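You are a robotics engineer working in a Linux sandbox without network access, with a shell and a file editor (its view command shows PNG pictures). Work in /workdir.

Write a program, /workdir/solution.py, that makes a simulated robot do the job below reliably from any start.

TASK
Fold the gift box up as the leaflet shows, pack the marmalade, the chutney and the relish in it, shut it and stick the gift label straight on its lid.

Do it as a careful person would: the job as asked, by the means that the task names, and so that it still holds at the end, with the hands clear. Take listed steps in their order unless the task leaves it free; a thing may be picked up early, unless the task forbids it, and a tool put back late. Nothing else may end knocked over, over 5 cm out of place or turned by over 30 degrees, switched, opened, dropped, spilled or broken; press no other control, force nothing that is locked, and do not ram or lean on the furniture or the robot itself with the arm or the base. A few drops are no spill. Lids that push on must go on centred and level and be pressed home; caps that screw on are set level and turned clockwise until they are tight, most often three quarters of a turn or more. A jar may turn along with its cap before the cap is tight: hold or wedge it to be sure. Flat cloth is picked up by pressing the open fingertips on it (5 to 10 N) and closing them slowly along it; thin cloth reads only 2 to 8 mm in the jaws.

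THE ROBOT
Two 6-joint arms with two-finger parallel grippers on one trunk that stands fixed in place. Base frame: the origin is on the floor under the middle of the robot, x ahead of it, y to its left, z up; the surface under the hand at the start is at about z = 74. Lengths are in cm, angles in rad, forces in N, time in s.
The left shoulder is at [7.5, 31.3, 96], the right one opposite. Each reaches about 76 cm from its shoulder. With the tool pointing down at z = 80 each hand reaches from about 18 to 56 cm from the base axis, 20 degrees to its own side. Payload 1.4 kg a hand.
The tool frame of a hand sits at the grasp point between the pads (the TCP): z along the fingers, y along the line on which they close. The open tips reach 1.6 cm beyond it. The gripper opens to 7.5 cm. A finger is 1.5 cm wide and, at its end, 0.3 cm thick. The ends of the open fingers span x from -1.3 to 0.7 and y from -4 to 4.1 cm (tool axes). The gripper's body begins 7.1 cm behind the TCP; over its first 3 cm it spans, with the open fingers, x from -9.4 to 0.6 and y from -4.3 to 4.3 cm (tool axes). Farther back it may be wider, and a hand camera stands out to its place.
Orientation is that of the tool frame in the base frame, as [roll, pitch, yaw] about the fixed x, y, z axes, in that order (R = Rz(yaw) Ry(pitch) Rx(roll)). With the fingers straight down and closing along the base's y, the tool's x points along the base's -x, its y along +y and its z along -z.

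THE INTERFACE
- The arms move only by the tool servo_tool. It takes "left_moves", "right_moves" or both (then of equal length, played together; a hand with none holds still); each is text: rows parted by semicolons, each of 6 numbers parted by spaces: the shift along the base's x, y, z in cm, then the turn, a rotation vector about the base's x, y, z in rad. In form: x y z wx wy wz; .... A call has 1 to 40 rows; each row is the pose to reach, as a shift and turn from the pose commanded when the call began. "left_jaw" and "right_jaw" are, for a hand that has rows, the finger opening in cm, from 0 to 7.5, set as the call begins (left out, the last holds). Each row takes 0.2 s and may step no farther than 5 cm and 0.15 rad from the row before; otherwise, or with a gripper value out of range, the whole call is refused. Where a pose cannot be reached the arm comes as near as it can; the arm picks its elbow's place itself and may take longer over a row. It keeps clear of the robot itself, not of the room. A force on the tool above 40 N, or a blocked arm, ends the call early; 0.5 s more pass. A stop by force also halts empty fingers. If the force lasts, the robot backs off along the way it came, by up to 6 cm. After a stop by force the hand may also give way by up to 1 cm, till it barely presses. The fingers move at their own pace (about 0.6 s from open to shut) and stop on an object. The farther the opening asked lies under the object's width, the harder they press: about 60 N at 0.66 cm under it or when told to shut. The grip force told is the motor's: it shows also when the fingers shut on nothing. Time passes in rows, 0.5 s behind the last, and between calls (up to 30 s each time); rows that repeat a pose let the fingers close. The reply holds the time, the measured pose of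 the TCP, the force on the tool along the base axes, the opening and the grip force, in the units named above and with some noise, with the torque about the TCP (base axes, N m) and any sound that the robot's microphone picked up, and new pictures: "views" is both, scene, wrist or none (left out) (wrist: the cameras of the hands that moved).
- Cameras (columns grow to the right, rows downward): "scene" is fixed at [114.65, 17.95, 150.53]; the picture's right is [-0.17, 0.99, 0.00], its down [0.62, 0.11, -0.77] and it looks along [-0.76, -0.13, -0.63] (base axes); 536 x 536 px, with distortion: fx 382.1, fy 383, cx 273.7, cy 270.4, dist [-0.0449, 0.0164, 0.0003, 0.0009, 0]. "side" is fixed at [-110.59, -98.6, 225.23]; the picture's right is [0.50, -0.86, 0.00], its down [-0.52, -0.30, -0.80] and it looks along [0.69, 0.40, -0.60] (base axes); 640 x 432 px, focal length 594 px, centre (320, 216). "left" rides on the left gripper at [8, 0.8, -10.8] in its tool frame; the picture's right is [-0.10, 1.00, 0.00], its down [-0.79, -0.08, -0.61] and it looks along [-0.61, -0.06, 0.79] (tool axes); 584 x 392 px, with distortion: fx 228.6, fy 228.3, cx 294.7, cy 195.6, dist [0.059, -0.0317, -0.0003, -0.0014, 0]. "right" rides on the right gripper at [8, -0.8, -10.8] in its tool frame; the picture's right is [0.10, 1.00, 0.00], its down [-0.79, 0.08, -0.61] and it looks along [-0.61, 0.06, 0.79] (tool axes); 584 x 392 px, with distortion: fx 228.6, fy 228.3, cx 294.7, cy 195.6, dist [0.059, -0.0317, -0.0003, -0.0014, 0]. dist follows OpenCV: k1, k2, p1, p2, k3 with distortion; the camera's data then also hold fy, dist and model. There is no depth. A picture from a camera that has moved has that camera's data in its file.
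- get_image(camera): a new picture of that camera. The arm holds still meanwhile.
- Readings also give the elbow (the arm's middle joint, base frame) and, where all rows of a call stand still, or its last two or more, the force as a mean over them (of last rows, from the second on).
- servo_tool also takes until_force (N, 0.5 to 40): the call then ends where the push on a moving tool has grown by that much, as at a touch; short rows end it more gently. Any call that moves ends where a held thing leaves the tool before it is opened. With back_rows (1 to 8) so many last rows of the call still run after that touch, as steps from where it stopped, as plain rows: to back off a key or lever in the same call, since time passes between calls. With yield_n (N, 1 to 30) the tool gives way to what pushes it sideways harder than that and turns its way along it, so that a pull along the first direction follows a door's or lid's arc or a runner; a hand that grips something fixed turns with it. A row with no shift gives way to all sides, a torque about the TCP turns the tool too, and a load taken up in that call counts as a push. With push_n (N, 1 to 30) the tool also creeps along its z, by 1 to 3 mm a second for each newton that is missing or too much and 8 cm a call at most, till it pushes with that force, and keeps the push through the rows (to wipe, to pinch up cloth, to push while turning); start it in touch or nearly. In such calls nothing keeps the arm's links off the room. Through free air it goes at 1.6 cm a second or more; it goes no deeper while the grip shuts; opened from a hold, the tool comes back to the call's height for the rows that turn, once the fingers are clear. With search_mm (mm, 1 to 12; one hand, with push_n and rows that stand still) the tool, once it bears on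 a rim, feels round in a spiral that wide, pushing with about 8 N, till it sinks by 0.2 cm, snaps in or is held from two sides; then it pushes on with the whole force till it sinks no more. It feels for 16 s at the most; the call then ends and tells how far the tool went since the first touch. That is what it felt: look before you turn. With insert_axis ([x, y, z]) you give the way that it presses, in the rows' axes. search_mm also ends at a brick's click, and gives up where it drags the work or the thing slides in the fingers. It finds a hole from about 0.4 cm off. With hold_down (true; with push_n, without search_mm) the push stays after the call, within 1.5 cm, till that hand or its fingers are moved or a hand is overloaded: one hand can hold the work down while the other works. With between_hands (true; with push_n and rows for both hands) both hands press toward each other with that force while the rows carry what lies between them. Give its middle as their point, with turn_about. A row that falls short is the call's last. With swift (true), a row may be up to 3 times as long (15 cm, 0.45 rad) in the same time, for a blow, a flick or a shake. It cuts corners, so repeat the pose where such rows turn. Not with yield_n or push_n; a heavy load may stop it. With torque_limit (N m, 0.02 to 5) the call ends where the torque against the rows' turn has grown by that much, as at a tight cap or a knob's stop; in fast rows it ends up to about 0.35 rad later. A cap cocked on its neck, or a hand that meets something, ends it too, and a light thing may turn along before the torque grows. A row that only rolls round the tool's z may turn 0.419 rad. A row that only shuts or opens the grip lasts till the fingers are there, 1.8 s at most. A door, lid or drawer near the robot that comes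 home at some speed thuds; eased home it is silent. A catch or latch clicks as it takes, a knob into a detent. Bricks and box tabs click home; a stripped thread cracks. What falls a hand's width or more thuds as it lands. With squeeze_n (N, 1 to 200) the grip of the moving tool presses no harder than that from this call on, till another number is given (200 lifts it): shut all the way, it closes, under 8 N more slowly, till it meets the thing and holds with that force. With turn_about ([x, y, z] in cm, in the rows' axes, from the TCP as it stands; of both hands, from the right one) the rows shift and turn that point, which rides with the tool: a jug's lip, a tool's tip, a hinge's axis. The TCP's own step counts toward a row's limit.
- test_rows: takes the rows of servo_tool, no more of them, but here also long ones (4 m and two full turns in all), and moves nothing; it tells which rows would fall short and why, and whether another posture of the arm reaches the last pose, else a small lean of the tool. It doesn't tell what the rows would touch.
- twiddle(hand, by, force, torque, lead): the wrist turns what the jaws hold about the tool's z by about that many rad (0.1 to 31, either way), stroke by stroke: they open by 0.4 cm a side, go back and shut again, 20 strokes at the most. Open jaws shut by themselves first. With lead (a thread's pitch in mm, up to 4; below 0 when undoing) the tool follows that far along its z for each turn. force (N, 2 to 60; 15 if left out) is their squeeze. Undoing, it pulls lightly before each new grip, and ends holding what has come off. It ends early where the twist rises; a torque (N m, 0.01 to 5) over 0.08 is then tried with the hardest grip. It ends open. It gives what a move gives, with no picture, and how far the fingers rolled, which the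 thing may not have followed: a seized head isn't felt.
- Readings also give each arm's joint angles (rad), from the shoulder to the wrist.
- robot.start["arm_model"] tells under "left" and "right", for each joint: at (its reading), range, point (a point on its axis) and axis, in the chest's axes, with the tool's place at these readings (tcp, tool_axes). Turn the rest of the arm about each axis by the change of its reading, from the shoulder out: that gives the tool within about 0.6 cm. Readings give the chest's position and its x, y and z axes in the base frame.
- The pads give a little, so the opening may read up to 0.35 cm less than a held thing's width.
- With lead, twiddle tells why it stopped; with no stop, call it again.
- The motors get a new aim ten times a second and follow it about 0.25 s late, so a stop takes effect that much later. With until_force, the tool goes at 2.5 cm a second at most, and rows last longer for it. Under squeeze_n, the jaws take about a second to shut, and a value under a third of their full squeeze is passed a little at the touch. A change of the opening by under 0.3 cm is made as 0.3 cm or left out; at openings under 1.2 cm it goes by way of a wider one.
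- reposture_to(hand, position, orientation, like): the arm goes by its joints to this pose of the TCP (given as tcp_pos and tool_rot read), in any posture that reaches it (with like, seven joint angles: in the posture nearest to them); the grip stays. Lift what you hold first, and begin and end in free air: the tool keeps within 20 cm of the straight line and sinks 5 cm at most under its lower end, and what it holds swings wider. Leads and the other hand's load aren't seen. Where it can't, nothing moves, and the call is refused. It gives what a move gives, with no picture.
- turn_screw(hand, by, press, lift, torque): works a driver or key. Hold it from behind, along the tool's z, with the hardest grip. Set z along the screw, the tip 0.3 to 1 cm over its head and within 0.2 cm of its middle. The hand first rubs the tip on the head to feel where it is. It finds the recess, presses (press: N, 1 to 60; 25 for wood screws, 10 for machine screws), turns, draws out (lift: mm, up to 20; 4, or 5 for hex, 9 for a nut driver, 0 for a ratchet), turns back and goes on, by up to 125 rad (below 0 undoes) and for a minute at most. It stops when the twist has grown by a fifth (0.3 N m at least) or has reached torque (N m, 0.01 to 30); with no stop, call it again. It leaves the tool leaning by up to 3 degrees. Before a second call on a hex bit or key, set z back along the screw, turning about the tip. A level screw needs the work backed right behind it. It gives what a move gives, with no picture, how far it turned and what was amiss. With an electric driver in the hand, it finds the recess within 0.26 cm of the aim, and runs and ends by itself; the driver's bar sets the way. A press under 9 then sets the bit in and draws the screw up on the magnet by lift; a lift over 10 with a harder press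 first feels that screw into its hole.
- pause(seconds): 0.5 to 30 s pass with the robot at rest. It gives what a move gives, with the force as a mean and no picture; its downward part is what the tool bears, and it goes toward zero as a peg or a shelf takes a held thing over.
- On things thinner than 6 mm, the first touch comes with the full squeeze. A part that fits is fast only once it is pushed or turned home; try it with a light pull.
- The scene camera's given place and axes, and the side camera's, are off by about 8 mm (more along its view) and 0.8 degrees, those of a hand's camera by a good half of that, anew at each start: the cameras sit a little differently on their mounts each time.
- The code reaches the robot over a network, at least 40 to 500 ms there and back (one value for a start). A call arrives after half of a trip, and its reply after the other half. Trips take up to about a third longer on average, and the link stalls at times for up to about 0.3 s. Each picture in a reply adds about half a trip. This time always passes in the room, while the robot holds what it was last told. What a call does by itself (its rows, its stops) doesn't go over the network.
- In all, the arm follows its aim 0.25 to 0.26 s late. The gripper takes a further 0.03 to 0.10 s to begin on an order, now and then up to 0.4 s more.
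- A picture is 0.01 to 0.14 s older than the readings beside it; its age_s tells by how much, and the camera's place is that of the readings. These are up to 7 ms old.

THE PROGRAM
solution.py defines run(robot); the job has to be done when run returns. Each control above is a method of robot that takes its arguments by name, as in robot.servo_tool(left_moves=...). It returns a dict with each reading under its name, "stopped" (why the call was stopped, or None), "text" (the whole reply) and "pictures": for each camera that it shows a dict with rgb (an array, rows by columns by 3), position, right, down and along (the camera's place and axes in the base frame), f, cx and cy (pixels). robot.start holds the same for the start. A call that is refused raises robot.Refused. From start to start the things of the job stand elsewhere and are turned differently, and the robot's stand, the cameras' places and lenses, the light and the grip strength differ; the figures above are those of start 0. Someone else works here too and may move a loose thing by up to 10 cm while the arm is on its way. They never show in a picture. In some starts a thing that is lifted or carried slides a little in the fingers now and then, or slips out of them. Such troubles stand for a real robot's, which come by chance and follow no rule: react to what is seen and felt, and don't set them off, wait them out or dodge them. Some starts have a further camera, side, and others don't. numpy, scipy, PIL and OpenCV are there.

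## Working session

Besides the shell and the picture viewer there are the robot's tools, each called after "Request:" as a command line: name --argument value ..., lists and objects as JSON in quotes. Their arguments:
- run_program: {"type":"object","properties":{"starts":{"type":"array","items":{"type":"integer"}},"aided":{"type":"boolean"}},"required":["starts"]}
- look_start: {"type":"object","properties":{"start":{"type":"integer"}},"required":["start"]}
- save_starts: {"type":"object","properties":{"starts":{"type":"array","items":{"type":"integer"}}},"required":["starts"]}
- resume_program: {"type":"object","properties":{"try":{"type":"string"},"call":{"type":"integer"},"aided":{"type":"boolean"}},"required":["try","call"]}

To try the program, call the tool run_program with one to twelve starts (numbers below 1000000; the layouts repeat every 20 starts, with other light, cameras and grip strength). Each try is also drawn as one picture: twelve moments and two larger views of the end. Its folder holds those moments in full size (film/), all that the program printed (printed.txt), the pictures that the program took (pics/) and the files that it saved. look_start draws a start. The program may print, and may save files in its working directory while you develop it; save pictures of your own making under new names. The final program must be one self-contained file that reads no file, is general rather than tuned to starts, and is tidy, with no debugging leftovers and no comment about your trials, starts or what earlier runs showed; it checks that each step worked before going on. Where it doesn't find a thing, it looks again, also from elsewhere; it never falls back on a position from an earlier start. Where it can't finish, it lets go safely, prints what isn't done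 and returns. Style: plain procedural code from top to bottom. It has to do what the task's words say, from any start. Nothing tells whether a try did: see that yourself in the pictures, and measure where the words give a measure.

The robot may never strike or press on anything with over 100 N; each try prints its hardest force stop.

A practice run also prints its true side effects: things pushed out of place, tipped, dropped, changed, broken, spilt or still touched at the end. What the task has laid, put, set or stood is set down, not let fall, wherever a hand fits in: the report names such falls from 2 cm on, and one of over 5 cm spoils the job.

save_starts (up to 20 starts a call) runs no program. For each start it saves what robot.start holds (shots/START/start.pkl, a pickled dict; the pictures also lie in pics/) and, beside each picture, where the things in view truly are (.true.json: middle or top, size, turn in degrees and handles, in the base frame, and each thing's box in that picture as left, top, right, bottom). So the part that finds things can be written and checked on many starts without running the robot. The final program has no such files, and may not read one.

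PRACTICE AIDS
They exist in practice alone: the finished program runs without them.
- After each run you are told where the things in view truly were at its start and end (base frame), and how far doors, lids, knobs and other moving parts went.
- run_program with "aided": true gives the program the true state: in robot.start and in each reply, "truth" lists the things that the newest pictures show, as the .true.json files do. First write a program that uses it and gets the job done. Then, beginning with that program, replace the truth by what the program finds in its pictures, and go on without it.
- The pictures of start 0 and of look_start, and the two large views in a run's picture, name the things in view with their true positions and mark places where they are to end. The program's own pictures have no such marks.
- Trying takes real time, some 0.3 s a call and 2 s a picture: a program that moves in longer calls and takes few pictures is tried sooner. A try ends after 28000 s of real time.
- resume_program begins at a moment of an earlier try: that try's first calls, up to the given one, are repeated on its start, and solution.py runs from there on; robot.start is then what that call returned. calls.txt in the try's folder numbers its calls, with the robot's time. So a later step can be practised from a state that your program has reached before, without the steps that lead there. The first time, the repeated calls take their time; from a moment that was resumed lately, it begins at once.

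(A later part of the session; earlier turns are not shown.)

```bash
cd /workdir; sed -n 1,250p src/g_fold.py
```

```text
# ---------------------------------------------------------------- ways to fold

def attitudes():
    """Tool axes spread evenly from pointing down to pointing level."""
    k = np.arange(170) + 0.5
    tilt, toward = np.arccos(1 - k / 170), k * np.pi * (3 - 5 ** 0.5)
    return (turn(EZ, toward[:, None]) @ turn(EY, tilt[:, None]) @ turn(EZ, np.arange(0, 360, 15) * DEG - toward[:, None]) @ DOWN).reshape(-1, 3, 3)


ATTITUDES = attitudes()
STEEP = ATTITUDES[ATTITUDES[:, 2, 2] < -0.72][::5]
NAIL = np.array([0, 0, 1.35])
ON_BASE = [(x, y) for x in (-3.5, 0, 3.5) for y in (1, 4.5, 8)]
ON_FLAP = [(x, y) for x in (-4.5, -2, 1, 4) for y in (14.5, 15.7)]


def presses(hand, spots, scenes, force, level=CARD):
    """Poses in which the shut fingers press on spots of level card and are clear of everything in all scenes, and their room."""
    spots, axes = np.repeat([[x, y, level + 0.3] for x, y in spots], len(STEEP), 0), np.tile(STEEP, (len(spots), 1, 1))
    poses = placed(axes, apply(S['box'], spots), NAIL)
    spare = slack_of_reachable(hand, Step(poses, 0, -force * EZ, touch=lying()), alone=True)
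    spots, poses, spare = (part[spare > -0.3] for part in (spots, poses, spare))
    middles, now = body(hand, ik(hand, poses)[0], 0), panel_frames()
    for changes in scenes:
        moved = {name: frame for name, frame in panel_frames(changes).items() if not np.allclose(frame, now[name])}
        if 'box' in changes:
            step = Step(placed(poses[:, :3, :3], apply(changes['box'], spots), NAIL), 0, -force * EZ, TIP, changes, lying())
            spare = np.minimum(spare, slack_of_reachable(hand, step, spare > -0.3, True))
        elif moved:
            spare = np.minimum(spare, card_slack(middles, moved, ()))
    if not (spare > -0.3).any():
        raise Trouble('the %s hand has no room to hold the box' % hand)
    return Step(poses[spare > -0.3], 0, -force * EZ), spare[spare > -0.3]


def best_plans(hand, plans, costs, purpose, alone=True):
    spare = rate(hand, plans, alone)
    costs = tightness(spare).max(0) + tightness(spare).mean(0) + costs + 0.1 * S['retry'] * np.random.default_rng(S['retry']).random(len(plans))
    chosen(hand, plans, spare, costs, purpose)
    if spare.min(0).max() < -0.4:
        raise Trouble('the %s hand has no room to %s' % (hand, purpose))
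    return [(plans[k], costs[k]) for k in np.argsort(costs) if spare[:, k].min() >= -0.4][:12]


def cheapest(choices, *planners):
    """The choice for which the best plans of all planners together cost least."""
    costs = {}
    for choice in choices:
        with suppress(Trouble):
            costs[choice] = sum(planner(choice)[1] for planner in planners)
    return min(costs, key=costs.get, default=choices[0])


def hold_for(hand, rated, spots, force=18, level=CARD):
    """Picks the plan for a hand and the place of the other hand that go together best, holds the box down there and takes the hand to its start."""
    holder, scenes = other(hand), [step.folds for step in rated[0][0] if step.folds]
    if min(box_room(S['box'][None], changes) for changes in scenes) < min(0.3, box_room(S['box'][None]) - 0.1):
        raise Trouble('the card has no room to be folded')
    holds, spare = presses(holder, [(x, y * SIDE[holder]) for x, y in spots], scenes[::-1], force, level)
    balls = bodies(holder, holds)
    stays = (np.abs(holds.pose - S[holder]['goal'].pose) < [0.05, 0.05, 0.05, 0.5]).all((1, 2)) & S[holder]['holding']
    room = np.array([np.min([arms_slack(balls, bodies(hand, step)) for step in steps[::-2]], 0) for steps, _ in rated])
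    spin = np.array([np.max([abs(np.cross(apply(step.pose, step.point) - apply(holds.pose, TIP), step.force)[:, 2]) for step in steps], 0) for steps, _ in rated])
    costs = 0.03 * spin + 0.04 * np.linalg.norm(apply(holds.pose, TIP) - S['box'][:3, 3], axis=1) + tightness(spare) + 3 * tightness(room / 5) + 0.7 * holds.pose[:, 2, 2] - stays + 99 * (room < 0) + [[cost] for _, cost in rated]
    plan, hold = np.unravel_index(costs.argmin(), costs.shape)
    say('hold', holder, min(spare[hold], room[plan, hold]), Step(holds.pose[hold]), rated[plan][0][1])
    if room[plan, hold] < 0:
        raise Trouble('the hands have no room side by side')
    T, steps = holds.pose[hold], rated[plan][0]
    goals = {one: way for one, way, idle in [(holder, [Step(shift(2 * EZ) @ T)], stays[hold]), (hand, steps, S[hand]['laden'] or S[hand]['goal'] is steps[0])] if not idle}
    if goals:
        approach(goals)
    if holder in goals:
        move({holder: [Step(T), Step(T, force=holds.force)]}, pace=0.7, rest=0)
        S[holder]['holding'] = True
    return steps


def slide_box(target, force=7):
    """Slides the blank over the table under the fingertips of both hands."""
    start = S['box']
    scenes = [{'box': between(start, target, t)} for t in np.linspace(0.24, 1.2, 5)]  # the card creeps back under the fingers
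    ways = {}
    for hand, s in SIDE.items():
        spots = [(x, s * y) for x in (-3.5, 0, 3.5) for y in ((7, 12, 15) if S['folds'][hand + ' outer'] < 5 else (6.5,))] + [(9, s * 12), (18, s * 12)] * bool(S['folds']['back'] + S['folds']['lid'] < 6)
        holds, spare = presses(hand, spots, scenes, force, LABEL_SEAT[2] if shut() else CARD)
        inmost = (s * apply(inv(start), bodies(hand, holds)[1])[..., 1] - RADII)[:, :-len(FOREARM)].min(1)
        T = holds.pose[np.argmin(tightness(spare) + tightness(inmost / 4) + 0.7 * holds.pose[:, 2, 2])]
        places = [apply(box @ inv(start) @ T, NAIL) for box in [start] + [scene['box'] for scene in scenes]]
        rub = [(0.38 + 0.15 * shut()) * force * (b - a) / (np.linalg.norm(b - a) + 0.05) for a, b in zip(places, places[1:])]
        ways[hand] = [Step(T), Step(T, force=-force * EZ)] + [Step(placed(T[:3, :3], p, NAIL), force=f - force * EZ) for p, f in zip(places, rub[:1] + rub)]
    approach({hand: [Step(shift(2 * EZ) @ way[0].pose)] for hand, way in ways.items()})
    move(ways, pace=0.6)
    move({hand: [S[hand]['goal']._replace(force=S[hand]['goal'].force + lag(hand) * [1.3, 1.3, 0])] for hand in SIDE})
    for hand in SIDE: probe(hand, "slide")
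    note_box(target)
    move({hand: [Step(way[-1].pose), Step(shift(2.5 * EZ) @ way[-1].pose)] for hand, way in ways.items()}, rest=0)


def across(frame, tilt, lean, flip):
    """Tool axes that close across a crease: tilted in the sense of the fold, and leaning along the crease."""
    return frame[:3, :3] @ folded(tilt) @ turn(EX, lean * DEG) @ turn(EZ, flip * np.pi / 2) @ DOWN


def pad_end(lean, flip, half):
    """The lowest point of a pad; half is its distance from the jaws' middle toward the panel's free edge."""
    return np.array([0.6 * np.sign(lean * flip), -flip * half, 1.6])


def pinch_up(hand, name, places):
    """Starts a fold in a panel that lies on the table: one fingertip stands before the edge, the other behind the crease; they close, and the hand tips over."""
    frame, rest, length = crease(name), S['folds'][name] * DEG, panel_length(name)
    span = length * np.cos(rest)
    jaw, tilt = min(7.5, span + 1.2), 37 - S['folds'][name] * ('inner' in name)
    touch, gap = lying(0.8), (jaw - span) / 2 + (0, 0, 0.3, -0.15)[S['retry'] % 4]

    def plan(place, lean, flip):
        heel, toe = pad_end(lean, flip, -jaw / 2), pad_end(lean, flip, jaw / 2)

        def step(point, out, height, tilt, down=0):
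            return Step(placed(across(frame, tilt, lean, flip), apply(frame, [out, place, height - CARD / 2]), point), jaw, -down * EZ, point, None, touch)
        return [step(toe, span + gap + 0.2, 2 + length * np.sin(rest), -4), step(toe, span + gap, 1, -4), step(toe, span + gap, 0, -4), step(toe, span + gap, 0, -4, 5),
                *(step(heel, span + gap - jaw, *part) for part in [(CARD, -2.5, 15), (0.4, tilt / 2, 18), (0.4, tilt, 15), (1, tilt), (4.4, tilt / 2)])]
    most = 12 if S['retry'] > 1 and S['folds'][name] < 2.5 and S['patience'] < 5 else 30
    choices = [(place, lean, flip) for place in places for lean in range(-most, most + 1, 6) for flip in (1, -1)]
    steps = best_plans(hand, [plan(*choice) for choice in choices], [0.0007 * lean ** 2 for _, lean, _ in choices], 'pinch the ' + name)[0][0]
    approach({hand: steps})
    miss = ZERO
    for _ in range(4):
        move({hand: [step._replace(pose=shift(miss) @ step.pose) for step in steps[1:4]]}, pace=0.4, rest=0)
        log('toe', -frame[:3, :3].T @ (lag(hand) - miss))
        if abs((lag(hand) - miss) @ frame[:3, 0]) < 0.22:
            break
        miss = miss + 0.8 * (lag(hand) - miss) * [1, 1, 0]
    toe, heel = steps[3].point, steps[4].point
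    stand = placed(steps[4].pose[:3, :3], [*apply(where(hand), toe)[:2], TABLE], toe)
    move({hand: [Step(stand, jaw, -20 * EZ, (2 * heel + toe) / 3)]}, pace=0.3)
    set_jaw(hand, span - 0.6, 1, squeeze_n=12)
    heel = heel * [1, opening(hand) / jaw, 1]
    foot = np.minimum(apply(where(hand), heel), [np.inf, np.inf, TABLE + 0.4])
    move({hand: [step._replace(pose=placed(step.pose[:3, :3], foot, heel), jaw=span - 0.6, point=heel) for step in steps[5:7]]}, rest=0)
    log('gaps %.2f %.2f foot %.2f' % (2 * abs(heel[1]), opening(hand), apply(inv(frame), foot)[0]))
    set_jaw(hand, 7.5, squeeze_n=200)
    move({hand: [step._replace(jaw=7.5) for step in steps[7:]]}, pace=1.5, spin=0.08, rest=0)
    note_fold(name, S['folds'][name] + tilt)


def scoop(name, stance, jaw, tilt, angle, push=1, out=0, up=0):
    """The step in which the outer finger of the open hand bears on a panel's edge or, once the panel leans away, on its back."""
    place, lean, flip = stance
    frame, length = crease(name), panel_length(name)
    depth = np.interp(angle, [55, 85, 120], [np.clip((length * np.sin(S['folds'][name] * DEG) - 0.35) / np.cos(tilt * DEG), 0.3, 1.8), 2.4, 1.8])
    tip = folded(angle) @ [length, place, -CARD / 2] - depth * folded(max(angle, 90 + tilt)) @ EX + out * EX + up * folded(tilt) @ EZ
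    force = push * frame[:3, :3] @ folded(angle) @ [-np.interp(angle - tilt, [30, 70], [3, 0]), 0, resistance(name, angle) / np.hypot(*tip[::2])]
    point = pad_end(lean, flip, jaw / 2)
    return Step(placed(across(frame, tilt, lean, flip), apply(frame, tip), point), jaw, force, point, {name: angle}, lying() + (name,))


def scoop_to(name, stance, jaw, first, last, end):
    rest = S['folds'][name]
    return ([scoop(name, stance, jaw, first, rest, 0, out, up) for out, up in [(1, 2.5), (1, 0), (0.1, 0)]]
            + [scoop(name, stance, jaw, np.interp(angle, [60, 90], [first, last]), angle) for angle in np.linspace(rest, end, int((end - rest) / 14) + 2)])


def stances(places, most=33):
    return [(place, lean, flip) for place in places for lean in np.linspace(-most, most, 7) for flip in (1, -1)]


def sweep_over(hand, name, places, end):
    """Folds a panel whose edge is off the table far over, and lets it come back gently."""
    rest = rest_after(name, end)

    def plan(stance, first, last):
        back = [scoop(name, stance, 3.5, last, rest + part * (end - rest), part) for part in (0.75, 0.5, 0.25)]
        return scoop_to(name, stance, 3.5, first, last, end) + back + [scoop(name, stance, 3.5, last, rest, 0, 1, up) for up in (0, 5)]
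    choices = [(stance, first, last) for stance in stances(places) for first, last in [(-8, 0), (-15, -15), (-22, -10), (-30, -15)]]
    steps = hold_for(hand, best_plans(hand, [plan(*choice) for choice in choices], [0.006 * abs(stance[1]) + 0.05 * first for stance, first, _ in choices], 'fold the ' + name), ON_BASE)
    low = [step for step in steps[1:-5] if step.folds[name] < max(65, S['folds'][name] + 1)]
    move({hand: low}, pace=0.4)
    follow(hand, steps[1 + len(low):-5] + steps[-6:-5], pace=0.5); show(hand)
    move({hand: steps[-5:]}, rest=0)
    note_fold(name, end)


def take_up(hand, name, places, course, spots=None):
    """Raises a panel whose edge is off the table till the fingers can grip it, and carries it through a list of folds."""
    upright = panel_frames({name: 90})[name]

    def plan(stance, first):
        grip = scoop(name, stance, 4.5, 0, 90, 0, 2.1)

        def carried(folds, jaw=0, back=0):
            T = panel_frames(folds)[name] @ inv(upright) @ grip.pose @ shift([0, 0, -back])
            return Step(T, jaw, carrying_force(folds, name, T[:3, 3]) * (jaw == 0), ZERO, folds, grip.touch)
        return (scoop_to(name, stance, 4.5, first, 0, 90) + [scoop(name, stance, 1.5, 0, 90)] + [carried(folds) for folds in [{name: 90}] + course]
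                + [carried(course[-1], 3.5), carried(course[-1], 3.5, 3.5)])
    choices = [(stance, first) for stance in stances(places) for first in (-22, -15, -8, -1)]
    rated = best_plans(hand, [plan(*choice) for choice in choices], [0.004 * abs(stance[1]) + 0.04 * first for stance, first in choices], 'raise the ' + name)
    split = -len(course) - 2
    steps = hold_for(hand, [(steps[:split] if spots else steps, cost) for steps, cost in rated], ON_BASE)
    steps = next(whole for whole, _ in rated if whole[0] is steps[0])
    move({hand: steps[1:split - 4]}, pace=0.4, rest=0)
    follow(hand, steps[split - 4:split - 1] + steps[split - 2:split - 1], pace=0.4)
    move({hand: [steps[split - 1]]}, pace=0.4, rest=0)
    set_jaw(hand, 0, 1); probe(hand, 'grip')
    S[hand]['laden'] = True
    if spots:
        hold_for(hand, [(steps[split - 1:], 0)], spots)
    move({hand: steps[split:-2]}); show(hand)
    S[hand]['laden'] = False
    set_jaw(hand, 3.5, 1)
    S['folds'].update(course[-1])
    move({hand: steps[-2:]}, rest=0)


def carrying_force(folds, held, point):
    """The push at a point of the held panel that keeps the first of the folds against its crease, with a little pull away from the crease."""
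    name = next(iter(folds))
    frame, torque = crease(name, folds), resistance(name, folds[name])
    if name != held:
        point, torque = crease(held, folds)[:3, 3], torque - resistance(held, folds[held], 90)
    arm = apply(inv(frame), point) * [1, 0, 1]
    return frame[:3, :3] @ (np.cross(-EY, arm) * torque / (arm @ arm) + unit(arm))


def attitude_chain(spares):
    """The cheapest smooth chain of attitudes through stations; each of spares gives the room at its station for the attitudes wanted."""
    turns = np.zeros((len(ATTITUDES), 1))
    chains, costs, least = np.zeros((1, 0), int), np.zeros(1), np.full(1, 9.0)
    for spare_at in spares:
        spare = spare_at(turns.min(1) < 0.5)
        total = costs + np.where(turns < 0.5, 2 * turns ** 2, 1e9)
        kept = np.argsort(total.min(1) + tightness(spare))[:np.clip((spare > -1).sum(), 1, 300)]
        before = total.argmin(1)[kept]
        chains, costs, least = np.c_[chains[before], kept], total[kept, before] + tightness(spare[kept]), np.minimum(least[before], spare[kept])
        turns = np.arccos(np.clip((ATTITUDES.reshape(-1, 9) @ ATTITUDES[kept].reshape(-1, 9).T - 1) / 2, -1, 1))
    best = np.argmin(costs + len(spares) * tightness(least))
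    return least[best], ATTITUDES[chains[best]]


def push_plan(hand, name, end, course, alone=True):
    """The start, the way there and the way back for a fingertip that folds an upright panel. For each angle, course gives the point of the flat blank on whose back it bears, and the other folds that yield meanwhile."""
    rest, back = S['folds'][name], rest_after(name, end)
    angles, sense = np.linspace(rest, end, int(abs(end - rest) / 18) + 2), np.sign(end - rest)

    def step(finger, R, angle, torque=0, gap=0):
        point, folds = course(angle)
        touched = min(PANELS, key=lambda panel: outside(PANELS[panel].corners, np.array(point)))
        T, radius = panel_frames({name: angle, **folds})[touched], (point - PANELS[name].hinge[:2]) @ PANELS[name].out[:2]
        reach = 0.3 + np.abs(T[:3, 2] @ R)[..., :2] @ [0.3, 0.15 * (finger == 0)]
```

```bash
cd /workdir; sed -n 251,480p src/g_fold.py
```

```text
        nail = NAIL + 2.65 * finger * EY
        at = apply(T, [*point, CARD / 2]) - np.multiply.outer(reach + gap + CARD / 2, sense * T[:3, 2])
        return Step(placed(R, np.maximum(at, [-np.inf, -np.inf, TABLE + 1.4]), nail), 5 * abs(finger), torque / radius * T[:3, 2], nail, {name: angle, **folds}, () if gap else (touched,))

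    def room(finger, angle, gap, wanted):
        spare = slack_of_reachable(hand, step(finger, ATTITUDES, angle, gap=gap), wanted, alone)
        spare, bearing, folds = np.minimum(spare, 4 * spare), step(finger, ATTITUDES, angle), course(angle)[1]
        for sway in [{fold: folds[fold] + off} for fold in folds for off in (-7, 7)] or [{}]:
            spare = np.minimum(spare, slack_of_reachable(hand, bearing._replace(folds={name: angle, **sway}), spare > -0.25, alone))
        return spare
    plans = []
    for finger in (0, 1, -1):
        plans.append(attitude_chain([partial(room, finger, angle, np.interp(angle, [50, 110], [1.5, 0.8])) for angle in angles]) + (finger,))
        if plans[-1][0] > 0.1:
            break
    spare, chain, finger = max(plans, key=lambda plan: plan[0])
    steps = [step(finger, R, angle, resistance(name, angle)) for R, angle in zip(chain, angles)]
    say('push %d' % finger, hand, spare, steps[0], steps[len(steps) // 2], steps[-1])
    if spare < -0.4:
        raise Trouble('the %s hand has no room to fold the %s' % (hand, name))
    way = [(R, angle) for R, angle in zip(chain, angles) if sense * (angle - back) > -18][::-1]
    return (step(finger, chain[0], rest, gap=1.5), steps,
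            [step(finger, R, angle, sense * max(sense * resistance(name, angle, end), 0)) for R, angle in way] + [step(finger, *way[-1], gap=0.8)])


def push_over(hand, name, end, course):
    start, forth, back = push_plan(hand, name, end, course)
    hold_for(hand, [([start] + forth, 0)], ON_BASE + [(0, 13)])
    move({hand: forth}, pace=0.6, rest=2); show(hand)
    move({hand: back}, spin=0.06, rest=0)
    note_fold(name, end)


def fold_ear(hand, name):
    """The finger bears low and far out, for a new crease is stiffer than the wall's; the wall first rises under the push and then sags."""
    wall = PANELS[name].parent
    rest, now, most = S['folds'][name], S['folds'][wall], min(S['most'][wall], 77)
    risen = np.interp(rest, [0, 20, 40], [0.7 * most + 0.3 * now + 9, now + 6, now])

    def course(angle):
        lean = np.interp((angle - rest) / (157 - rest), [0, 0.15, 0.5, 1], [now, risen, risen - 3, min(now, most - 15)])
        return (PANELS[wall].hinge[0] + PANELS[wall].out[0] * np.interp(angle, [0, 60], [2.25, 2.5]), np.interp(angle, [60, 110], [13.5, 13]) * SIDE[hand]), {wall: lean}
    if locked(other(hand)):
        carry_box(other(hand), S['box'])
        push_held(hand, name, 157, [course(90)[0]])
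    else:
        push_over(hand, name, 157, course)


def push_back_wall(hand):
    push_over(hand, 'back', 146, lambda _: ((11, 6 * SIDE[hand]), {}))


def raise_side(hand):
    """Slips a finger under the front edge of a side's inner wall and swings the whole side up, without bending it any further."""
    outer, inner, s = hand + ' outer', hand + ' inner', SIDE[hand]
    jaw, end = 5.5, 86

    def plan(tilt, yaw):
        R = S['box'][:3, :3] @ turn(EZ, -s * yaw * DEG) @ turn(EY, -tilt * DEG) @ turn(EZ, s * np.pi / 2) @ DOWN

        def step(angle, bend=0, ahead=0.6, up=0):
            folds = {outer: angle, inner: S['folds'][inner] + bend}
            edge = apply(panel_frames(folds)[inner], [-5.15, s * np.interp(angle, [0, 60], [22, 21]), 0])
            point = np.array([0.6, -np.sign(R[2, 1]) * jaw / 2, 1.6 - np.interp(angle, [20, 60], [under / -R[2, 2], 2.4])])
            return Step(placed(R, edge + S['box'][:3, :3] @ [ahead, 0, up], point), jaw, ZERO, point, folds, (inner,))
        return ([step(start, 0, -2, 3), step(start, 0, -2), step(start)] + [step(angle, 16) for angle in np.linspace(start + 5, end, 7)]
                + [step(angle, 8) for angle in (70, 55)] + [step(38), step(36, 0, -3)])
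    start, under = S['folds'][outer], np.clip(apply(panel_frames()[inner], [0, s * 22, 0])[2] - TABLE - 0.6 - 0.15 * (S['retry'] % 2), 0.25, 1.5)
    choices = [(tilt, yaw) for tilt in (42, 47, 52) for yaw in range(-24, 25, 8)]
    rated = best_plans(hand, [plan(*choice) for choice in choices], [0.04 * abs(yaw - 17) - 0.02 * tilt for tilt, yaw in choices], 'raise its side')
    steps = hold_for(hand, rated, ON_BASE)
    for k in range(1, 10, 2):
        move({hand: steps[k:k + 2]}, pace=0.5)
    show(hand)
    move({hand: steps[11:]}, pace=0.5)
    note_fold(outer, end - 8)


def pull_side_up(hand):
    """Raises a side by a grip on its inner wall, when that has become too limp to lift it."""
    take_up(hand, hand + ' inner', (-1, 0, 1), [{hand + ' outer': a, hand + ' inner': b} for a, b in [(20, 70), (50, 45), (80, 20), (94, 10), (70, 25), (50, 35)]])


def wall_grip(name, stance, angle, jaw, out=0, down=0):
    """The step in which the fingers reach over a wall from its top."""
    place, lean, flip = stance
    frame, double = crease(name), name.endswith('outer')
    tip = apply(frame, folded(angle) @ [3.3 + out, place, 0.33 * double])
    return Step(placed(across(frame, angle - 90, lean, flip), tip, TIP), jaw, -down * EZ, TIP, {name: angle}, tuple(panel for panel in PANELS if panel.split()[0] == name.split()[0] and 'wing' not in panel))


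def carry_box(hand, target):
    """Takes the box by the finished wall on the hand's side, slides it to a pose and keeps hold of it there."""
    start = S['box']

    def plan(stance):
        steps = [wall_grip(hand + ' outer', stance, 90, *part) for part in [(4, 5), (4, 0), (0, 0, 1.5)]]
        return steps + [steps[-1]._replace(pose=box @ inv(start) @ steps[-1].pose, folds={'box': box}) for box in (between(start, target, t) for t in (0.33, 0.67, 1))]
    choices = stances((-2, 0, 2), 42)
    steps = best_plans(hand, [plan(stance) for stance in choices], [0.005 * abs(stance[1]) for stance in choices], 'take the box')[0][0]
    approach({hand: steps})
    move({hand: steps[1:2]})
    set_jaw(hand, 0, 1, squeeze_n=30)
    S[hand]['clicked'] = not S['robot'] or 0.4 < opening(hand) < 1.6; probe(hand, 'wall')
    check(S[hand]['clicked'], 'no finished wall is in the hand')
    move({hand: steps[2:] + [steps[-1]._replace(force=-7 * EZ)]})
    note_box(target)


def ear_hold(hand):
    """Steps that lay a finger's back edge across the back ear of the hand's side and draw the back wall upright by it, till the other finger bears on the front ear."""
    ears, s = (hand + ' back ear', hand + ' front ear'), SIDE[hand]

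    def plan(lean, swing):
        R = across(crease('front'), 0, s * lean, -s) @ turn(unit([1, 0, -1]), s * swing * DEG)
        jaw = 2.8 * np.cos(swing * DEG) - 1
        edge = np.array([-1.8, -s * (jaw / 2 + 0.3), 0.25])

        def step(part, down=0, ahead=0, inward=0, height=0):
            folds = {name: S['folds'][name] + part * (end - S['folds'][name]) for name, end in [('back', 92), (ears[0], 90)]}
            at = apply(panel_frames(folds)[ears[0]], [10.9, 13.6 * s, CARD / 2])
            return Step(placed(R, at + height * EZ, edge), jaw, S['box'][:3, :3] @ [-ahead, -s * inward, -down], edge, {**folds, 'front': 90, 'lid': min(S['folds']['lid'], -1)}, ears)
        return [step(0, height=2.5), step(0), step(0, 7)] + [step(part, 7, 1.5) for part in (0.2, 0.4, 0.6, 0.8, 1)] + [step(1, 8, 4.5), step(1, 17, 1, 1.5)]
    choices = [(lean, swing) for lean in range(18, 43, 6) for swing in (0, 10, 20, 30)]
    return best_plans(hand, [plan(*choice) for choice in choices], [0.01 * (swing - lean) for lean, swing in choices], 'hold the walls up')[0][0]


def hold_walls_up(hand):
    """Sets the front and back walls upright and keeps them so with one hand."""
    helper, drawing = other(hand), ear_hold(hand)
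    rest = S['folds']['front']
    plans = [[wall_grip('front', stance, *part) for part in [(rest, 4.5, 5), (rest, 4.5), (91, 0), (91, 3), (91, 3, 5)]] for stance in stances((3 * SIDE[hand], 4.5 * SIDE[hand]))]
    room = np.array([min(arms_slack(bodies(helper, steps[k]), bodies(hand, drawing[-1])) for k in (2, 4)) for steps in plans])
    steps = best_plans(helper, plans, 3 * tightness(room / 3), 'take the front wall')[0][0]
    approach({helper: steps})
    move({helper: steps[1:2]})
    set_jaw(helper, 0, 1, squeeze_n=30)
    move({helper: steps[2:3]})
    S['folds']['front'] = 90
    travel({hand: drawing})
    move({hand: drawing[1:3]}, pace=0.4); probe(hand, 'landed')
    move({hand: drawing[3:]}, pace=0.4); probe(hand, 'drawn')
    S['folds'].update({'back': 90, hand + ' back ear': 90})
    set_jaw(helper, 3, 1, squeeze_n=200)
    move({helper: steps[4:]}, rest=0)


def stand_by(hand, steps):
    """The other hand leaves the finished wall. Walls that lie flat on each other are hard to shear, so it then stands behind the box as a stop."""
    let_go(other(hand))
    if S['robot'] and opening(hand) < 1.2:
        with suppress(Trouble):
            hold_for(hand, [(steps, 0)], [(x, 10.85) for x in (-2, 0, 2)], 12, 0)
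    if not S[other(hand)]['holding']:
        park(other(hand))


def roll_over(hand):
    """Takes the half-raised side between the open fingers from outside, pushes it upright and turns its inner wall down. Then the hand grips both walls and leans inward, which shears the inner one down till its tabs click."""
    outer, top, inner = (hand + part for part in (' outer', ' top', ' inner'))
    frame, touch = crease(outer), (outer, top, inner, hand + ' front ear', hand + ' back ear')
    bent, firm = np.interp(roll(hand), [35, 90], [0, 1]), locked(other(hand))
    clear = apply(inv(frame) @ panel_frames()[inner], [0, 20.2 * SIDE[hand], -1.6]) + [3.1 + 2.5 * bent, 0, -3.1 - bent]

    def plan(first, last, lean, flip):
        def step(out, height, tilt, jaw, wall=90, rolled=180, push=0, down=0):
            point, place = np.array([0, -flip * max(jaw, 0.95) / 2, 1.6]), np.interp(rolled, [110, 140], [first, last])
            folds = {outer: wall, top: rolled / 2, inner: rolled / 2} if wall else None
            return Step(placed(across(frame, tilt, lean, flip), apply(frame, [out, place, height]), point), jaw, -push * frame[:3, 0] - down * EZ, point, folds, touch if wall else ())
        return [step(*clear[::2], -45, 4.4, 0, 0), step(5.5, 4.6 - bent, -45, 4.4, 70, 25, 1), step(2.8, 5 - bent, -45, 4.4, 82, 25, 1.5), step(0.9, 5.1 - bent / 2, -42, 4.4, 90, 50, 3, 2),
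                step(0.5, 5 - bent / 2, -25, 4.4, 90, 85, 2.5, 2), step(0.4, 4.6 - bent / 2, -10, 4.4, 90, 110, 2, 3), step(0.4, 3.5, -4, 4.4, 90, 140, 1.5, 4), step(0.14, 3.7, 0, 0, down=2),
                step(0.35, 5.5, 0, 1.4), step(0.14, 5.5, 0, 0)] + [step(0.14, 5.2, tilt, 0, down=9) for tilt in (18, 25 + 7 * firm)] + [step(0.6, 5.5, 4, 2), step(1.2, 6, 0, 4), step(1.2, 9, 0, 4)]
    choices = [(first, last, lean, flip) for first, last in [(0, 0), (0, 1.5), (0, -1.5), (1, -1), (-1, 1)] for lean in range(-42, 43, 6) for flip in (1, -1)]
    steps = best_plans(hand, [plan(*choice) for choice in choices], [0.004 * abs(lean) + 0.03 * abs(first - last) for first, last, lean, _ in choices], 'roll its side over', firm)[0][0]
    S[hand]['clicked'] = False
    travel({hand: steps})
    move({hand: steps[1:7]}, pace=0.4); show(hand)
    check(lag(hand)[2] > -2.2, 'the fingers are caught on top of the wall')
    move({hand: steps[7:8]}, rest=3); probe(hand)
    if firm:
        stand_by(hand, steps[7:12])
    for _ in range(7):
        last = S[hand]['clicked']
        for step in steps[8:12]:
            move({hand: [step]}, rest=1 + 2 * (step.jaw != S[hand]['goal'].jaw)); probe(hand)
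        if last:
            break
    show(hand)
    play(hand, steps[12:], spin=0.05, rest=0)
    S[hand]['clicked'] |= S['folds'][outer] > 80 or not S['robot']
    S['folds'].update(steps[-1].folds)


def raise_back(hand):
    """Takes the lid's flap, and by it swings the lid and the back wall as far over as there is room."""
    course = [dict(back=a, tuck=b) for a, b in [(20, 70), (50, 45), (80, 20), (110, -10), (142, -48), (153, -60), (130, -35), (105, -15), (85, 0)]]
    course = [folds for folds in course if S['folds']['back'] < folds['back'] < 150 or folds['back'] > 150 and box_room(S['box'][None], folds) > 0.3]
    take_up(hand, 'tuck', SIDE[hand] * np.array([0, 3, 5.5]), course, ON_FLAP)
    S['folds'].update(back=68, lid=8, tuck=-16)


def push_held(hand, name, end, points, act=play):
    """Bends a panel while the other hand has hold of the box, at the first of the points where there is room."""
    try:
        start, forth, back = push_plan(hand, name, end, lambda _: (points[0], {}), False)
    except Trouble:
        if not points[1:]:
            raise
        return push_held(hand, name, end, points[1:], act)
    travel({hand: [start]})
    follow(hand, forth + forth[-1:], act, pace=0.6); show(hand)
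    act(hand, back, spin=0.06, rest=0)
    note_fold(name, end)


def close_side(hand):
    """Rolls a half-raised side over the ears, while the other hand keeps the walls upright and the box in its place."""
    holder = other(hand)
    if locked(holder):
        carry_box(holder, S['box'])
    else:
        hold_walls_up(holder)
    if S['folds']['lid'] > -8:
        push_held(hand, 'lid', -50, [(21.5, place * SIDE[holder]) for place in (6, 3, 0)])
    survey([hand])
    check(min(S['folds']['front'], S['folds']['back']) > 80, 'the walls are not upright')
    roll_over(hand)
```

```bash
cd /workdir; cat src/h_pack.py src/i_shut.py src/j_label.py
```

```text
# ---------------------------------------------------------------- packing

IN_JAR = np.array([-0.2, 0, 0.5])


def jar_plan(hand, name, lean, spot=None):
    """Steps that reach down over a jar where it stands, or else on a spot, and their cost."""
    block = S['blocks'].pop(name)
    top = jar_top(apply(S['box'], [*spot, 0])[:2]) if spot else block.pose[:3, 3]
    wide, rise = (5.2 + 0.5 * (spot is None), 7) if in_box(top) else (7.5, 4)
    plans = [[Step(placed(R, top + height * EZ, IN_JAR), wide) for height in (rise, 0.5, -1.3)] for R in turn(EZ, np.arange(0, 360, 10) * DEG) @ turn(EY, -lean * DEG) @ DOWN]
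    rolls = ik(hand, np.array([where(hand)] + [steps[0].pose for steps in plans]))[0][:, 5]
    try:
        if spot and not in_box(top) and min(-outside(S['table'], top), *(block_distance(thing, top - JAR_HEIGHT * EZ) for thing in S['blocks'].values())) < 4:
            raise Trouble('there is no room for a jar beside the box')
        return best_plans(hand, plans, 0.004 * lean + 0.02 * abs(rolls[1:] - rolls[0]), 'move a jar')[0]
    finally:
        S['blocks'][name] = block


def holds_jar(hand):
    return abs(opening(hand) - 2 * JAR_RADIUS + 0.2) < 0.4


def set_jar_down(hand, steps):
    move({hand: [step._replace(jaw=0) for step in steps[1:]] + [Step(steps[-1].pose, 0, -2.5 * EZ)]}, pace=0.7); probe(hand, 'put')
    S[hand]['laden'] = False
    check(holds_jar(hand), 'the jar has slipped from the hand')
    move({hand: [Step(steps[-1].pose)]}, rest=0)
    set_jaw(hand, steps[-1].jaw, 1)
    move({hand: steps[1::-1]}, rest=0)


def move_jar(hand, name, spot):
    """Takes a jar and stands it on a spot, given in the box's frame; if it can't get there, it is put back. The hand leans alike at both ends of the way."""
    if S['robot']:
        seek_jar(hand, name)
    OFF.append(1)  # dbg
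    lean = cheapest((0, 12, 24, 32, 38, 45), partial(jar_plan, hand, name), partial(jar_plan, hand, name, spot=spot))
    OFF.pop()  # dbg
    take = jar_plan(hand, name, lean)[0]
    travel({hand: take})
    S['blocks'][name] = jar_block(ZERO)
    try:
        move({hand: take[1:]})
        set_jaw(hand, 0, 1, squeeze_n=200); probe(hand, 'jar')
        check(holds_jar(hand), 'the %s is not in the hand' % name)
        S[hand]['laden'] = True
        move({hand: [Step(shift(6 * EZ) @ take[-1].pose)]}, rest=0)
        for _ in range(3):
            put = jar_plan(hand, name, lean, spot)[0]
            carry(hand, put, ZERO)
            if box_unmoved([hand]):
                break
            survey([other(hand)])
        set_jar_down(hand, put)
    finally:
        if S[hand]['laden'] and holds_jar(hand):
            carry(hand, take, ZERO)
            set_jar_down(hand, take)
        note_jar(name, apply(where(hand), IN_JAR)[:2])


# ---------------------------------------------------------------- shutting the lid

ON_LID = ('lid', 'tuck', 'left wing', 'right wing')
BEHIND = [(6.7, y) for y in (0, 2, 4, 6)]


def side_grip(hand, stance, depth, jaw, folds):
    """The step in which the fingers reach over the crease of the lid's wing."""
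    place, lean, flip = stance
    frame = crease(hand + ' wing', folds)
    return Step(placed(across(frame, -90, lean, flip), apply(frame, [-depth, place, 0]), TIP), jaw, ZERO, TIP, folds, ON_LID)


def side_stances(hand):
    return [(-SIDE[hand] * place, SIDE[hand] * lean, flip) for place in (6.2, 7.2) for lean in range(-56, 57, 8) for flip in (1, -1)]


def take_lid(hand):
    """Reaches past a flat wing, sets the lid upright and grips it; gives the step to let go."""
    def plan(stance, depth):
        return [side_grip(hand, stance, reach, 5.5, {'lid': angle}) for reach, angle in [(-7, S['folds']['lid']), (depth, S['folds']['lid']), (depth, 0), (-7, 0)]]
    choices = [(stance, depth) for stance in side_stances(hand) for depth in (1.3, 1.8, 2.4) if abs(stance[1]) < 25 * depth]
    steps = best_plans(hand, [plan(*choice) for choice in choices], [0.008 * abs(stance[1]) - 0.2 * depth for stance, depth in choices], 'take the lid')[0][0]
    approach({hand: steps})
    move({hand: steps[1:3]})
    set_jaw(hand, 0, 1, squeeze_n=40); probe(hand, 'lid')
    S['folds']['lid'] = 0
    check(opening(hand) > 0.08, 'the lid is not in the hand')
    return steps[3]


def against_grip(hand, steps, **options):
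    """Takes a hand through steps while the other one, if it grips the lid, takes up its push."""
    grip = S[other(hand)]['goal']
    move({hand: steps, other(hand): [grip._replace(force=-step.force * busy(other(hand)), point=apply(inv(grip.pose) @ step.pose, step.point)) for step in steps]}, **options)


def clamp_wing(hand):
    """One finger takes a wing round its crease till it and the lid lie between the fingers, which press them together; gives the step to let go."""
    name, jaw, radius = hand + ' wing', 6.5, 4
    frame, rest = crease(name), S['folds'][name]

    def plan(place, lean, flip):
        nail = NAIL + flip * (jaw / 2 + 0.15) * EY

        def step(angle, gap=0, out=0):
            force = frame[:3, :3] @ folded(angle) @ EZ * resistance(name, angle) / radius
            return Step(placed(across(frame, -90, lean, flip), apply(frame, folded(angle) @ [radius + out, place, -0.4 - gap]), nail), jaw, force, nail, {name: angle}, () if gap else ON_LID)
        return ([step(rest, 2.5, 3 * (rest < 60)), step(rest, 2)] + [step(angle) for angle in np.linspace(rest, 128, 8)]
                + [side_grip(hand, (place, lean, flip), depth, wide, {name: 175}) for depth, wide in [(2.5, jaw), (-3, 4.5)]])
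    choices = side_stances(hand)
    steps = best_plans(hand, [plan(*stance) for stance in choices], [0.004 * abs(stance[1]) for stance in choices], 'fold its wing')[0][0]
    approach({hand: steps})
    against_grip(hand, steps[1:-1], pace=0.5)
    set_jaw(hand, 0, 1, squeeze_n=25); probe(hand, 'clamp')
    check(opening(hand) > 0.4, 'the wing is not folded onto the lid')
    S['folds'][name] = 175
    return steps[-1]


def leave_lid(hand, step):
    set_jaw(hand, step.jaw, 1, squeeze_n=200)
    move({hand: [step]}, rest=0)
    S['folds'][hand + ' wing'] = min(S['folds'][hand + ' wing'], 102)


def crease_flaps(hand):
    """Creases the wings so sharply that they go into the box by themselves, and the flap so that it will still press on the front wall. One hand always holds the lid."""
    helper, flat = other(hand), S['folds'][hand + ' wing'] < 15
    away = (take_lid if flat else clamp_wing)(hand)
    if flat or S['folds'][helper + ' wing'] < 90:
        helper_away = clamp_wing(helper)
        if flat:
            leave_lid(hand, away)
            away = clamp_wing(hand)
        leave_lid(helper, helper_away)
    if S['folds']['tuck'] < 48:
        push_held(helper, 'tuck', 120, [(27.3, place * SIDE[helper]) for place in (-1, 2, 5)], against_grip)
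    leave_lid(hand, away)


def shut_lid(hand):
    """One fingertip bends the flap in while the other bears on the lid; so they lead the flap in behind the front wall, and the second one presses the lid home. The other hand stands behind the box."""
    lid, tuck, radius = S['folds']['lid'], S['folds']['tuck'], 3.6

    def plan(place, lean, flip, reach, early):
        span = -reach * EX - folded(115) @ [radius, 0, -CARD / 2] - CARD / 2 * EZ
        jaw, slant = np.linalg.norm(span), 140 + np.arctan2(span[2], span[0]) / DEG

        def on_flap(angle, bend, tilt, extra=0, gap=0):
            frame, point = crease('tuck', {'lid': angle}), pad_end(lean, flip, -jaw / 2)
            push = (resistance('tuck', bend) / radius + extra) * folded(bend) @ EZ
            push[2] = resistance('lid', angle) / 11
            tip = apply(frame, folded(bend) @ [radius, place, -CARD / 2 - gap])
            return Step(placed(across(frame, tilt - 90 - angle, lean, flip), tip, point), jaw, frame[:3, :3] @ push, point, {'lid': angle, 'tuck': bend}, () if gap else ON_LID)

        def on_lid(angle, wide, tilt, down, gap=0):
            frame, point = crease('tuck', {'lid': angle}), pad_end(lean, flip, wide / 2)
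            tip = apply(frame, [-reach, place, -CARD / 2 - gap])
            return Step(placed(across(frame, tilt - 90 - angle, lean, flip), tip, point), wide, -down * EZ, point, {'lid': angle, 'tuck': 100}, ON_LID + ('front',))
        ready = max(lid, 48)
        return ([on_flap(lid, tuck, slant - early, gap=2.5)] + [on_flap(*part) for part in np.linspace([lid, tuck, slant - early], [max(lid, 42), max(tuck, 85), slant], 5)]
                + [on_flap(angle, bend, slant + (angle - 50) / 2, extra) for angle, bend, extra in [(ready, 115, 0), (ready, 115, 2.5), (max(lid, 57), 115, 2.5), (65, 114, 2), (71, 107, 0)]]
                + [on_lid(73, jaw + 1.3, slant + 5, 2), on_lid(76, 7.2, 12, 3), on_lid(91, 7.2, 8, 4), on_lid(91, 7.2, 8, 8), on_lid(91, 7.2, 8, 0, 3)])
    choices = [(*stance, reach, early) for stance in stances((-2, 0, 2), 39) for reach in (3, 4.4) for early in (0, 20)]
    steps = best_plans(hand, [plan(*choice) for choice in choices], [0.01 * abs(choice[1] + 26 * SIDE[hand]) for choice in choices], 'shut the lid')[0][0]
    approach({hand: steps})
    move({hand: steps[1:6]}, pace=0.7, rest=0); show(hand)
    S['folds'].update(steps[5].folds)
    hold_for(hand, [(steps[5:], 0)], BEHIND, 0, 4.3)
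    move({hand: steps[6:8]}, pace=0.5); show(hand)
    move({hand: steps[8:11]}, pace=0.5, rest=0); show(hand)
    play(hand, steps[11:-1], pace=0.5); show(hand)
    move({hand: steps[-1:]}, rest=0)
    S['folds'].update(lid=91, tuck=90)


def press_lid(hand):
    start, forth, _ = push_plan(hand, 'lid', 91, lambda _: ((21.5, 0), {}))
    approach({hand: [start] + forth})
    move({hand: forth + [forth[-1]._replace(force=-8 * EZ)]}, pace=0.5); show(hand)
    S['folds'].update(lid=91, tuck=90)


# ---------------------------------------------------------------- the label

LABEL_SEAT = np.array([0.15, -2.2, 6.62])
PEEL_EDGE = pose(turn(EZ, np.pi), [-1.5, 0, 0])
NO_SLIP = np.eye(4)
NIPS = [(lean, flip) for lean in range(-40, 41, 10) for flip in (1, -1)]  # how the fingers may lie on the label


def label_grip(label, stance, jaw, out=0, up=0, back=0):
    """The step in which the fingers reach over the near end of a label."""
    tilt, lean, flip = stance
    frame = label @ PEEL_EDGE
    tip = apply(frame, [out, 0, up] + (1.1 + back) * folded(tilt) @ EZ)
    return Step(placed(across(frame, tilt, lean, flip), tip, pad_end(lean, flip, 0)), jaw, touch=ON_LID)


def seek_label(hand):
    for away in ([-2, 0, 18], [-4, 0, 32], [-2, 0, 18], [2, 0, 20]):
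        label = S['blocks']['feeder'].pose
        views = [look_at(hand, label[:3, 3], away)]
        label, fit = find_label(views, label); log('label', fit, label[:3, 3] - TRUTH['gift label']['centre'] if TRUTH else '', (heading(label) / DEG - TRUTH['gift label']['yaw'] + 90) % 360 - 180 if TRUTH else '')
        if fit > 0.5:
            return note_label(label)
        label, fit = find_feeder(views)
        if fit > 0.5:
            note_label(label)
    raise Trouble('the label is not to be found')


def taking_plan(hand, nip):
    """Steps that grip the label's free end and peel it off the feeder, and their cost."""
    def plan(tilt):
        grip, jaw = partial(label_grip, S['blocks']['feeder'].pose, (tilt, *nip)), 1.7 + 5.5 * np.cos(tilt * DEG)
        return [grip(jaw, back=4), grip(jaw, back=np.interp(tilt, [-60, -38], [0, -0.4])), grip(0, -0.5, 3), grip(0, -1.5, 8)]
    tilts = np.array([-38, -45, -53, -60, -68])
    return best_plans(hand, [plan(tilt) for tilt in tilts], 0.0008 * (tilts + 75) ** 2 + 0.012 * abs(nip[0]), 'take the label')[0]


def laying_plan(hand, nip, slip=NO_SLIP):
    """Steps that set the label's far end on the lid, lay it down and let go of it, and their cost."""
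    def plan(tilt):
        grip, slopes = partial(label_grip, S['box'] @ shift(LABEL_SEAT) @ inv(slip), (tilt, *nip)), np.array([1, 1, 0.5, 0]) * (90 + tilt) * DEG
        return [grip(0, 5.75 * (np.cos(a) - 1), 5.75 * np.sin(a) + up) for a, up in zip(slopes, (3.5, 0, 0, 0))] + [grip(1, up=0.3), grip(1, up=0.3, out=4)]
    tilts = range(-73, -37, 7)
    return best_plans(hand, [plan(tilt) for tilt in tilts], [0.01 * tilt for tilt in tilts], 'lay the label')[0]


def label_slip(hand, nip):
    """How the label has slid in the fingers, if the other hand's camera plainly shows that it has."""
    meant, helper = where(hand) @ inv(label_grip(np.eye(4), (-90, *nip), 0).pose), other(hand)
    view = look_at(helper, meant[:3, 3], S['box'][:3, :3] @ [4, 2 * SIDE[helper], 20])
    off, fit = find_label([view._replace(pose=inv(meant) @ view.pose)], np.eye(4)); log('hover', off[:2, 3], heading(off) / DEG, fit, apply(inv(meant), TRUTH['gift label']['centre']) if TRUTH else '')
    return off if fit > 0.5 and (abs(heading(off)) > 6 * DEG or abs(off[1, 3]) > 1.4) else NO_SLIP


def press_label(hand, steps):
    """The other hand presses the label on while this one lets go of it, and then all over."""
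    helper = other(hand)
    holds, spare = presses(helper, LABEL_SEAT[:2] + [[0.8, 0], [2.2, 1.2 * SIDE[helper]]], [], 8, LABEL_SEAT[2])
    room = np.min([arms_slack(bodies(helper, holds), bodies(hand, step)) for step in steps], 0)
    astray = np.linalg.norm(apply(holds.pose, NAIL) - apply(S['box'], LABEL_SEAT), axis=1)
    best = np.argmin(tightness(spare) + 3 * tightness(room / 3) + 0.7 * holds.pose[:, 2, 2] + 0.3 * astray)
    T = holds.pose[best]; say('press', helper, min(spare[best], room[best]), Step(T))
    if room[best] < (-1.3 if S['robot'] else -0.5):
        raise Trouble('the hands have no room side by side')
    travel({helper: [Step(shift(2 * EZ) @ T)]})
    move({helper: [Step(T), Step(T, force=holds.force)]}, pace=0.5); probe(helper, 'press')
    S[hand]['laden'] = False
    move({hand: steps}, pace=0.4); label_now('free')
    park(hand)
    dabs = [Step(T), Step(shift(1.8 * EZ) @ T)]
    for x, y in [(2.8, -1.7), (2.8, 1.7), (0, 1.7), (0, -1.7), (-2.8, -1.7), (-2.8, 1.7)]:
        at = placed(T[:3, :3], apply(S['box'], LABEL_SEAT + [x, y, 0.3]), NAIL)
        dabs += [Step(shift(1.8 * EZ) @ at), Step(at)] + [Step(at, force=holds.force)] * 2 + [Step(at), Step(shift(1.8 * EZ) @ at)]
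    move({helper: dabs}); label_now('done')


def move_label(hand):
    if S['robot']:
        seek_label(hand)
    OFF.append(1)  # dbg
    nip = cheapest(NIPS, partial(taking_plan, hand), partial(laying_plan, hand))
    OFF.pop(); log('nip', nip)  # dbg
    take, lay = taking_plan(hand, nip)[0], laying_plan(hand, nip)[0]
    travel({hand: take})
    move({hand: take[1:2]}, pace=0.6); probe(hand, 'at')
    set_jaw(hand, 0, 1, squeeze_n=20); probe(hand, 'soft')
    set_jaw(hand, 0, 1, squeeze_n=200); probe(hand, 'shut')
    gap, S[hand]['laden'] = opening(hand), True
    move({hand: take[2:]}, pace=0.5); probe(hand, 'peeled')
    check(gap + opening(hand) > 0.015, 'the label is not in the hand')
    carry(hand, lay[:1], 6 * EZ); label_now('above')
    slip = label_slip(hand, nip) if S['robot'] else NO_SLIP
    if slip is not NO_SLIP or not box_unmoved(SIDE):
        survey([other(hand)])
        lay = laying_plan(hand, nip, slip)[0]
        carry(hand, lay[:1], 6 * EZ)
    move({hand: lay[:4]}, pace=0.4); probe(hand, 'laid'); label_now('laid')
    press_label(hand, lay[4:])


def label_on_lid():
    """The label's pose against its place on the lid, if the last survey shows it there."""
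    seat = S['box'] @ shift(LABEL_SEAT)
    label, fit = find_label([view for view in S['views'] if view.name in SIDE], seat); log('labelled', fit, inbox(label[:3, 3]), heading(inv(S['box']) @ label) / DEG)
    return inv(seat) @ label if fit > 0.3 else None
```

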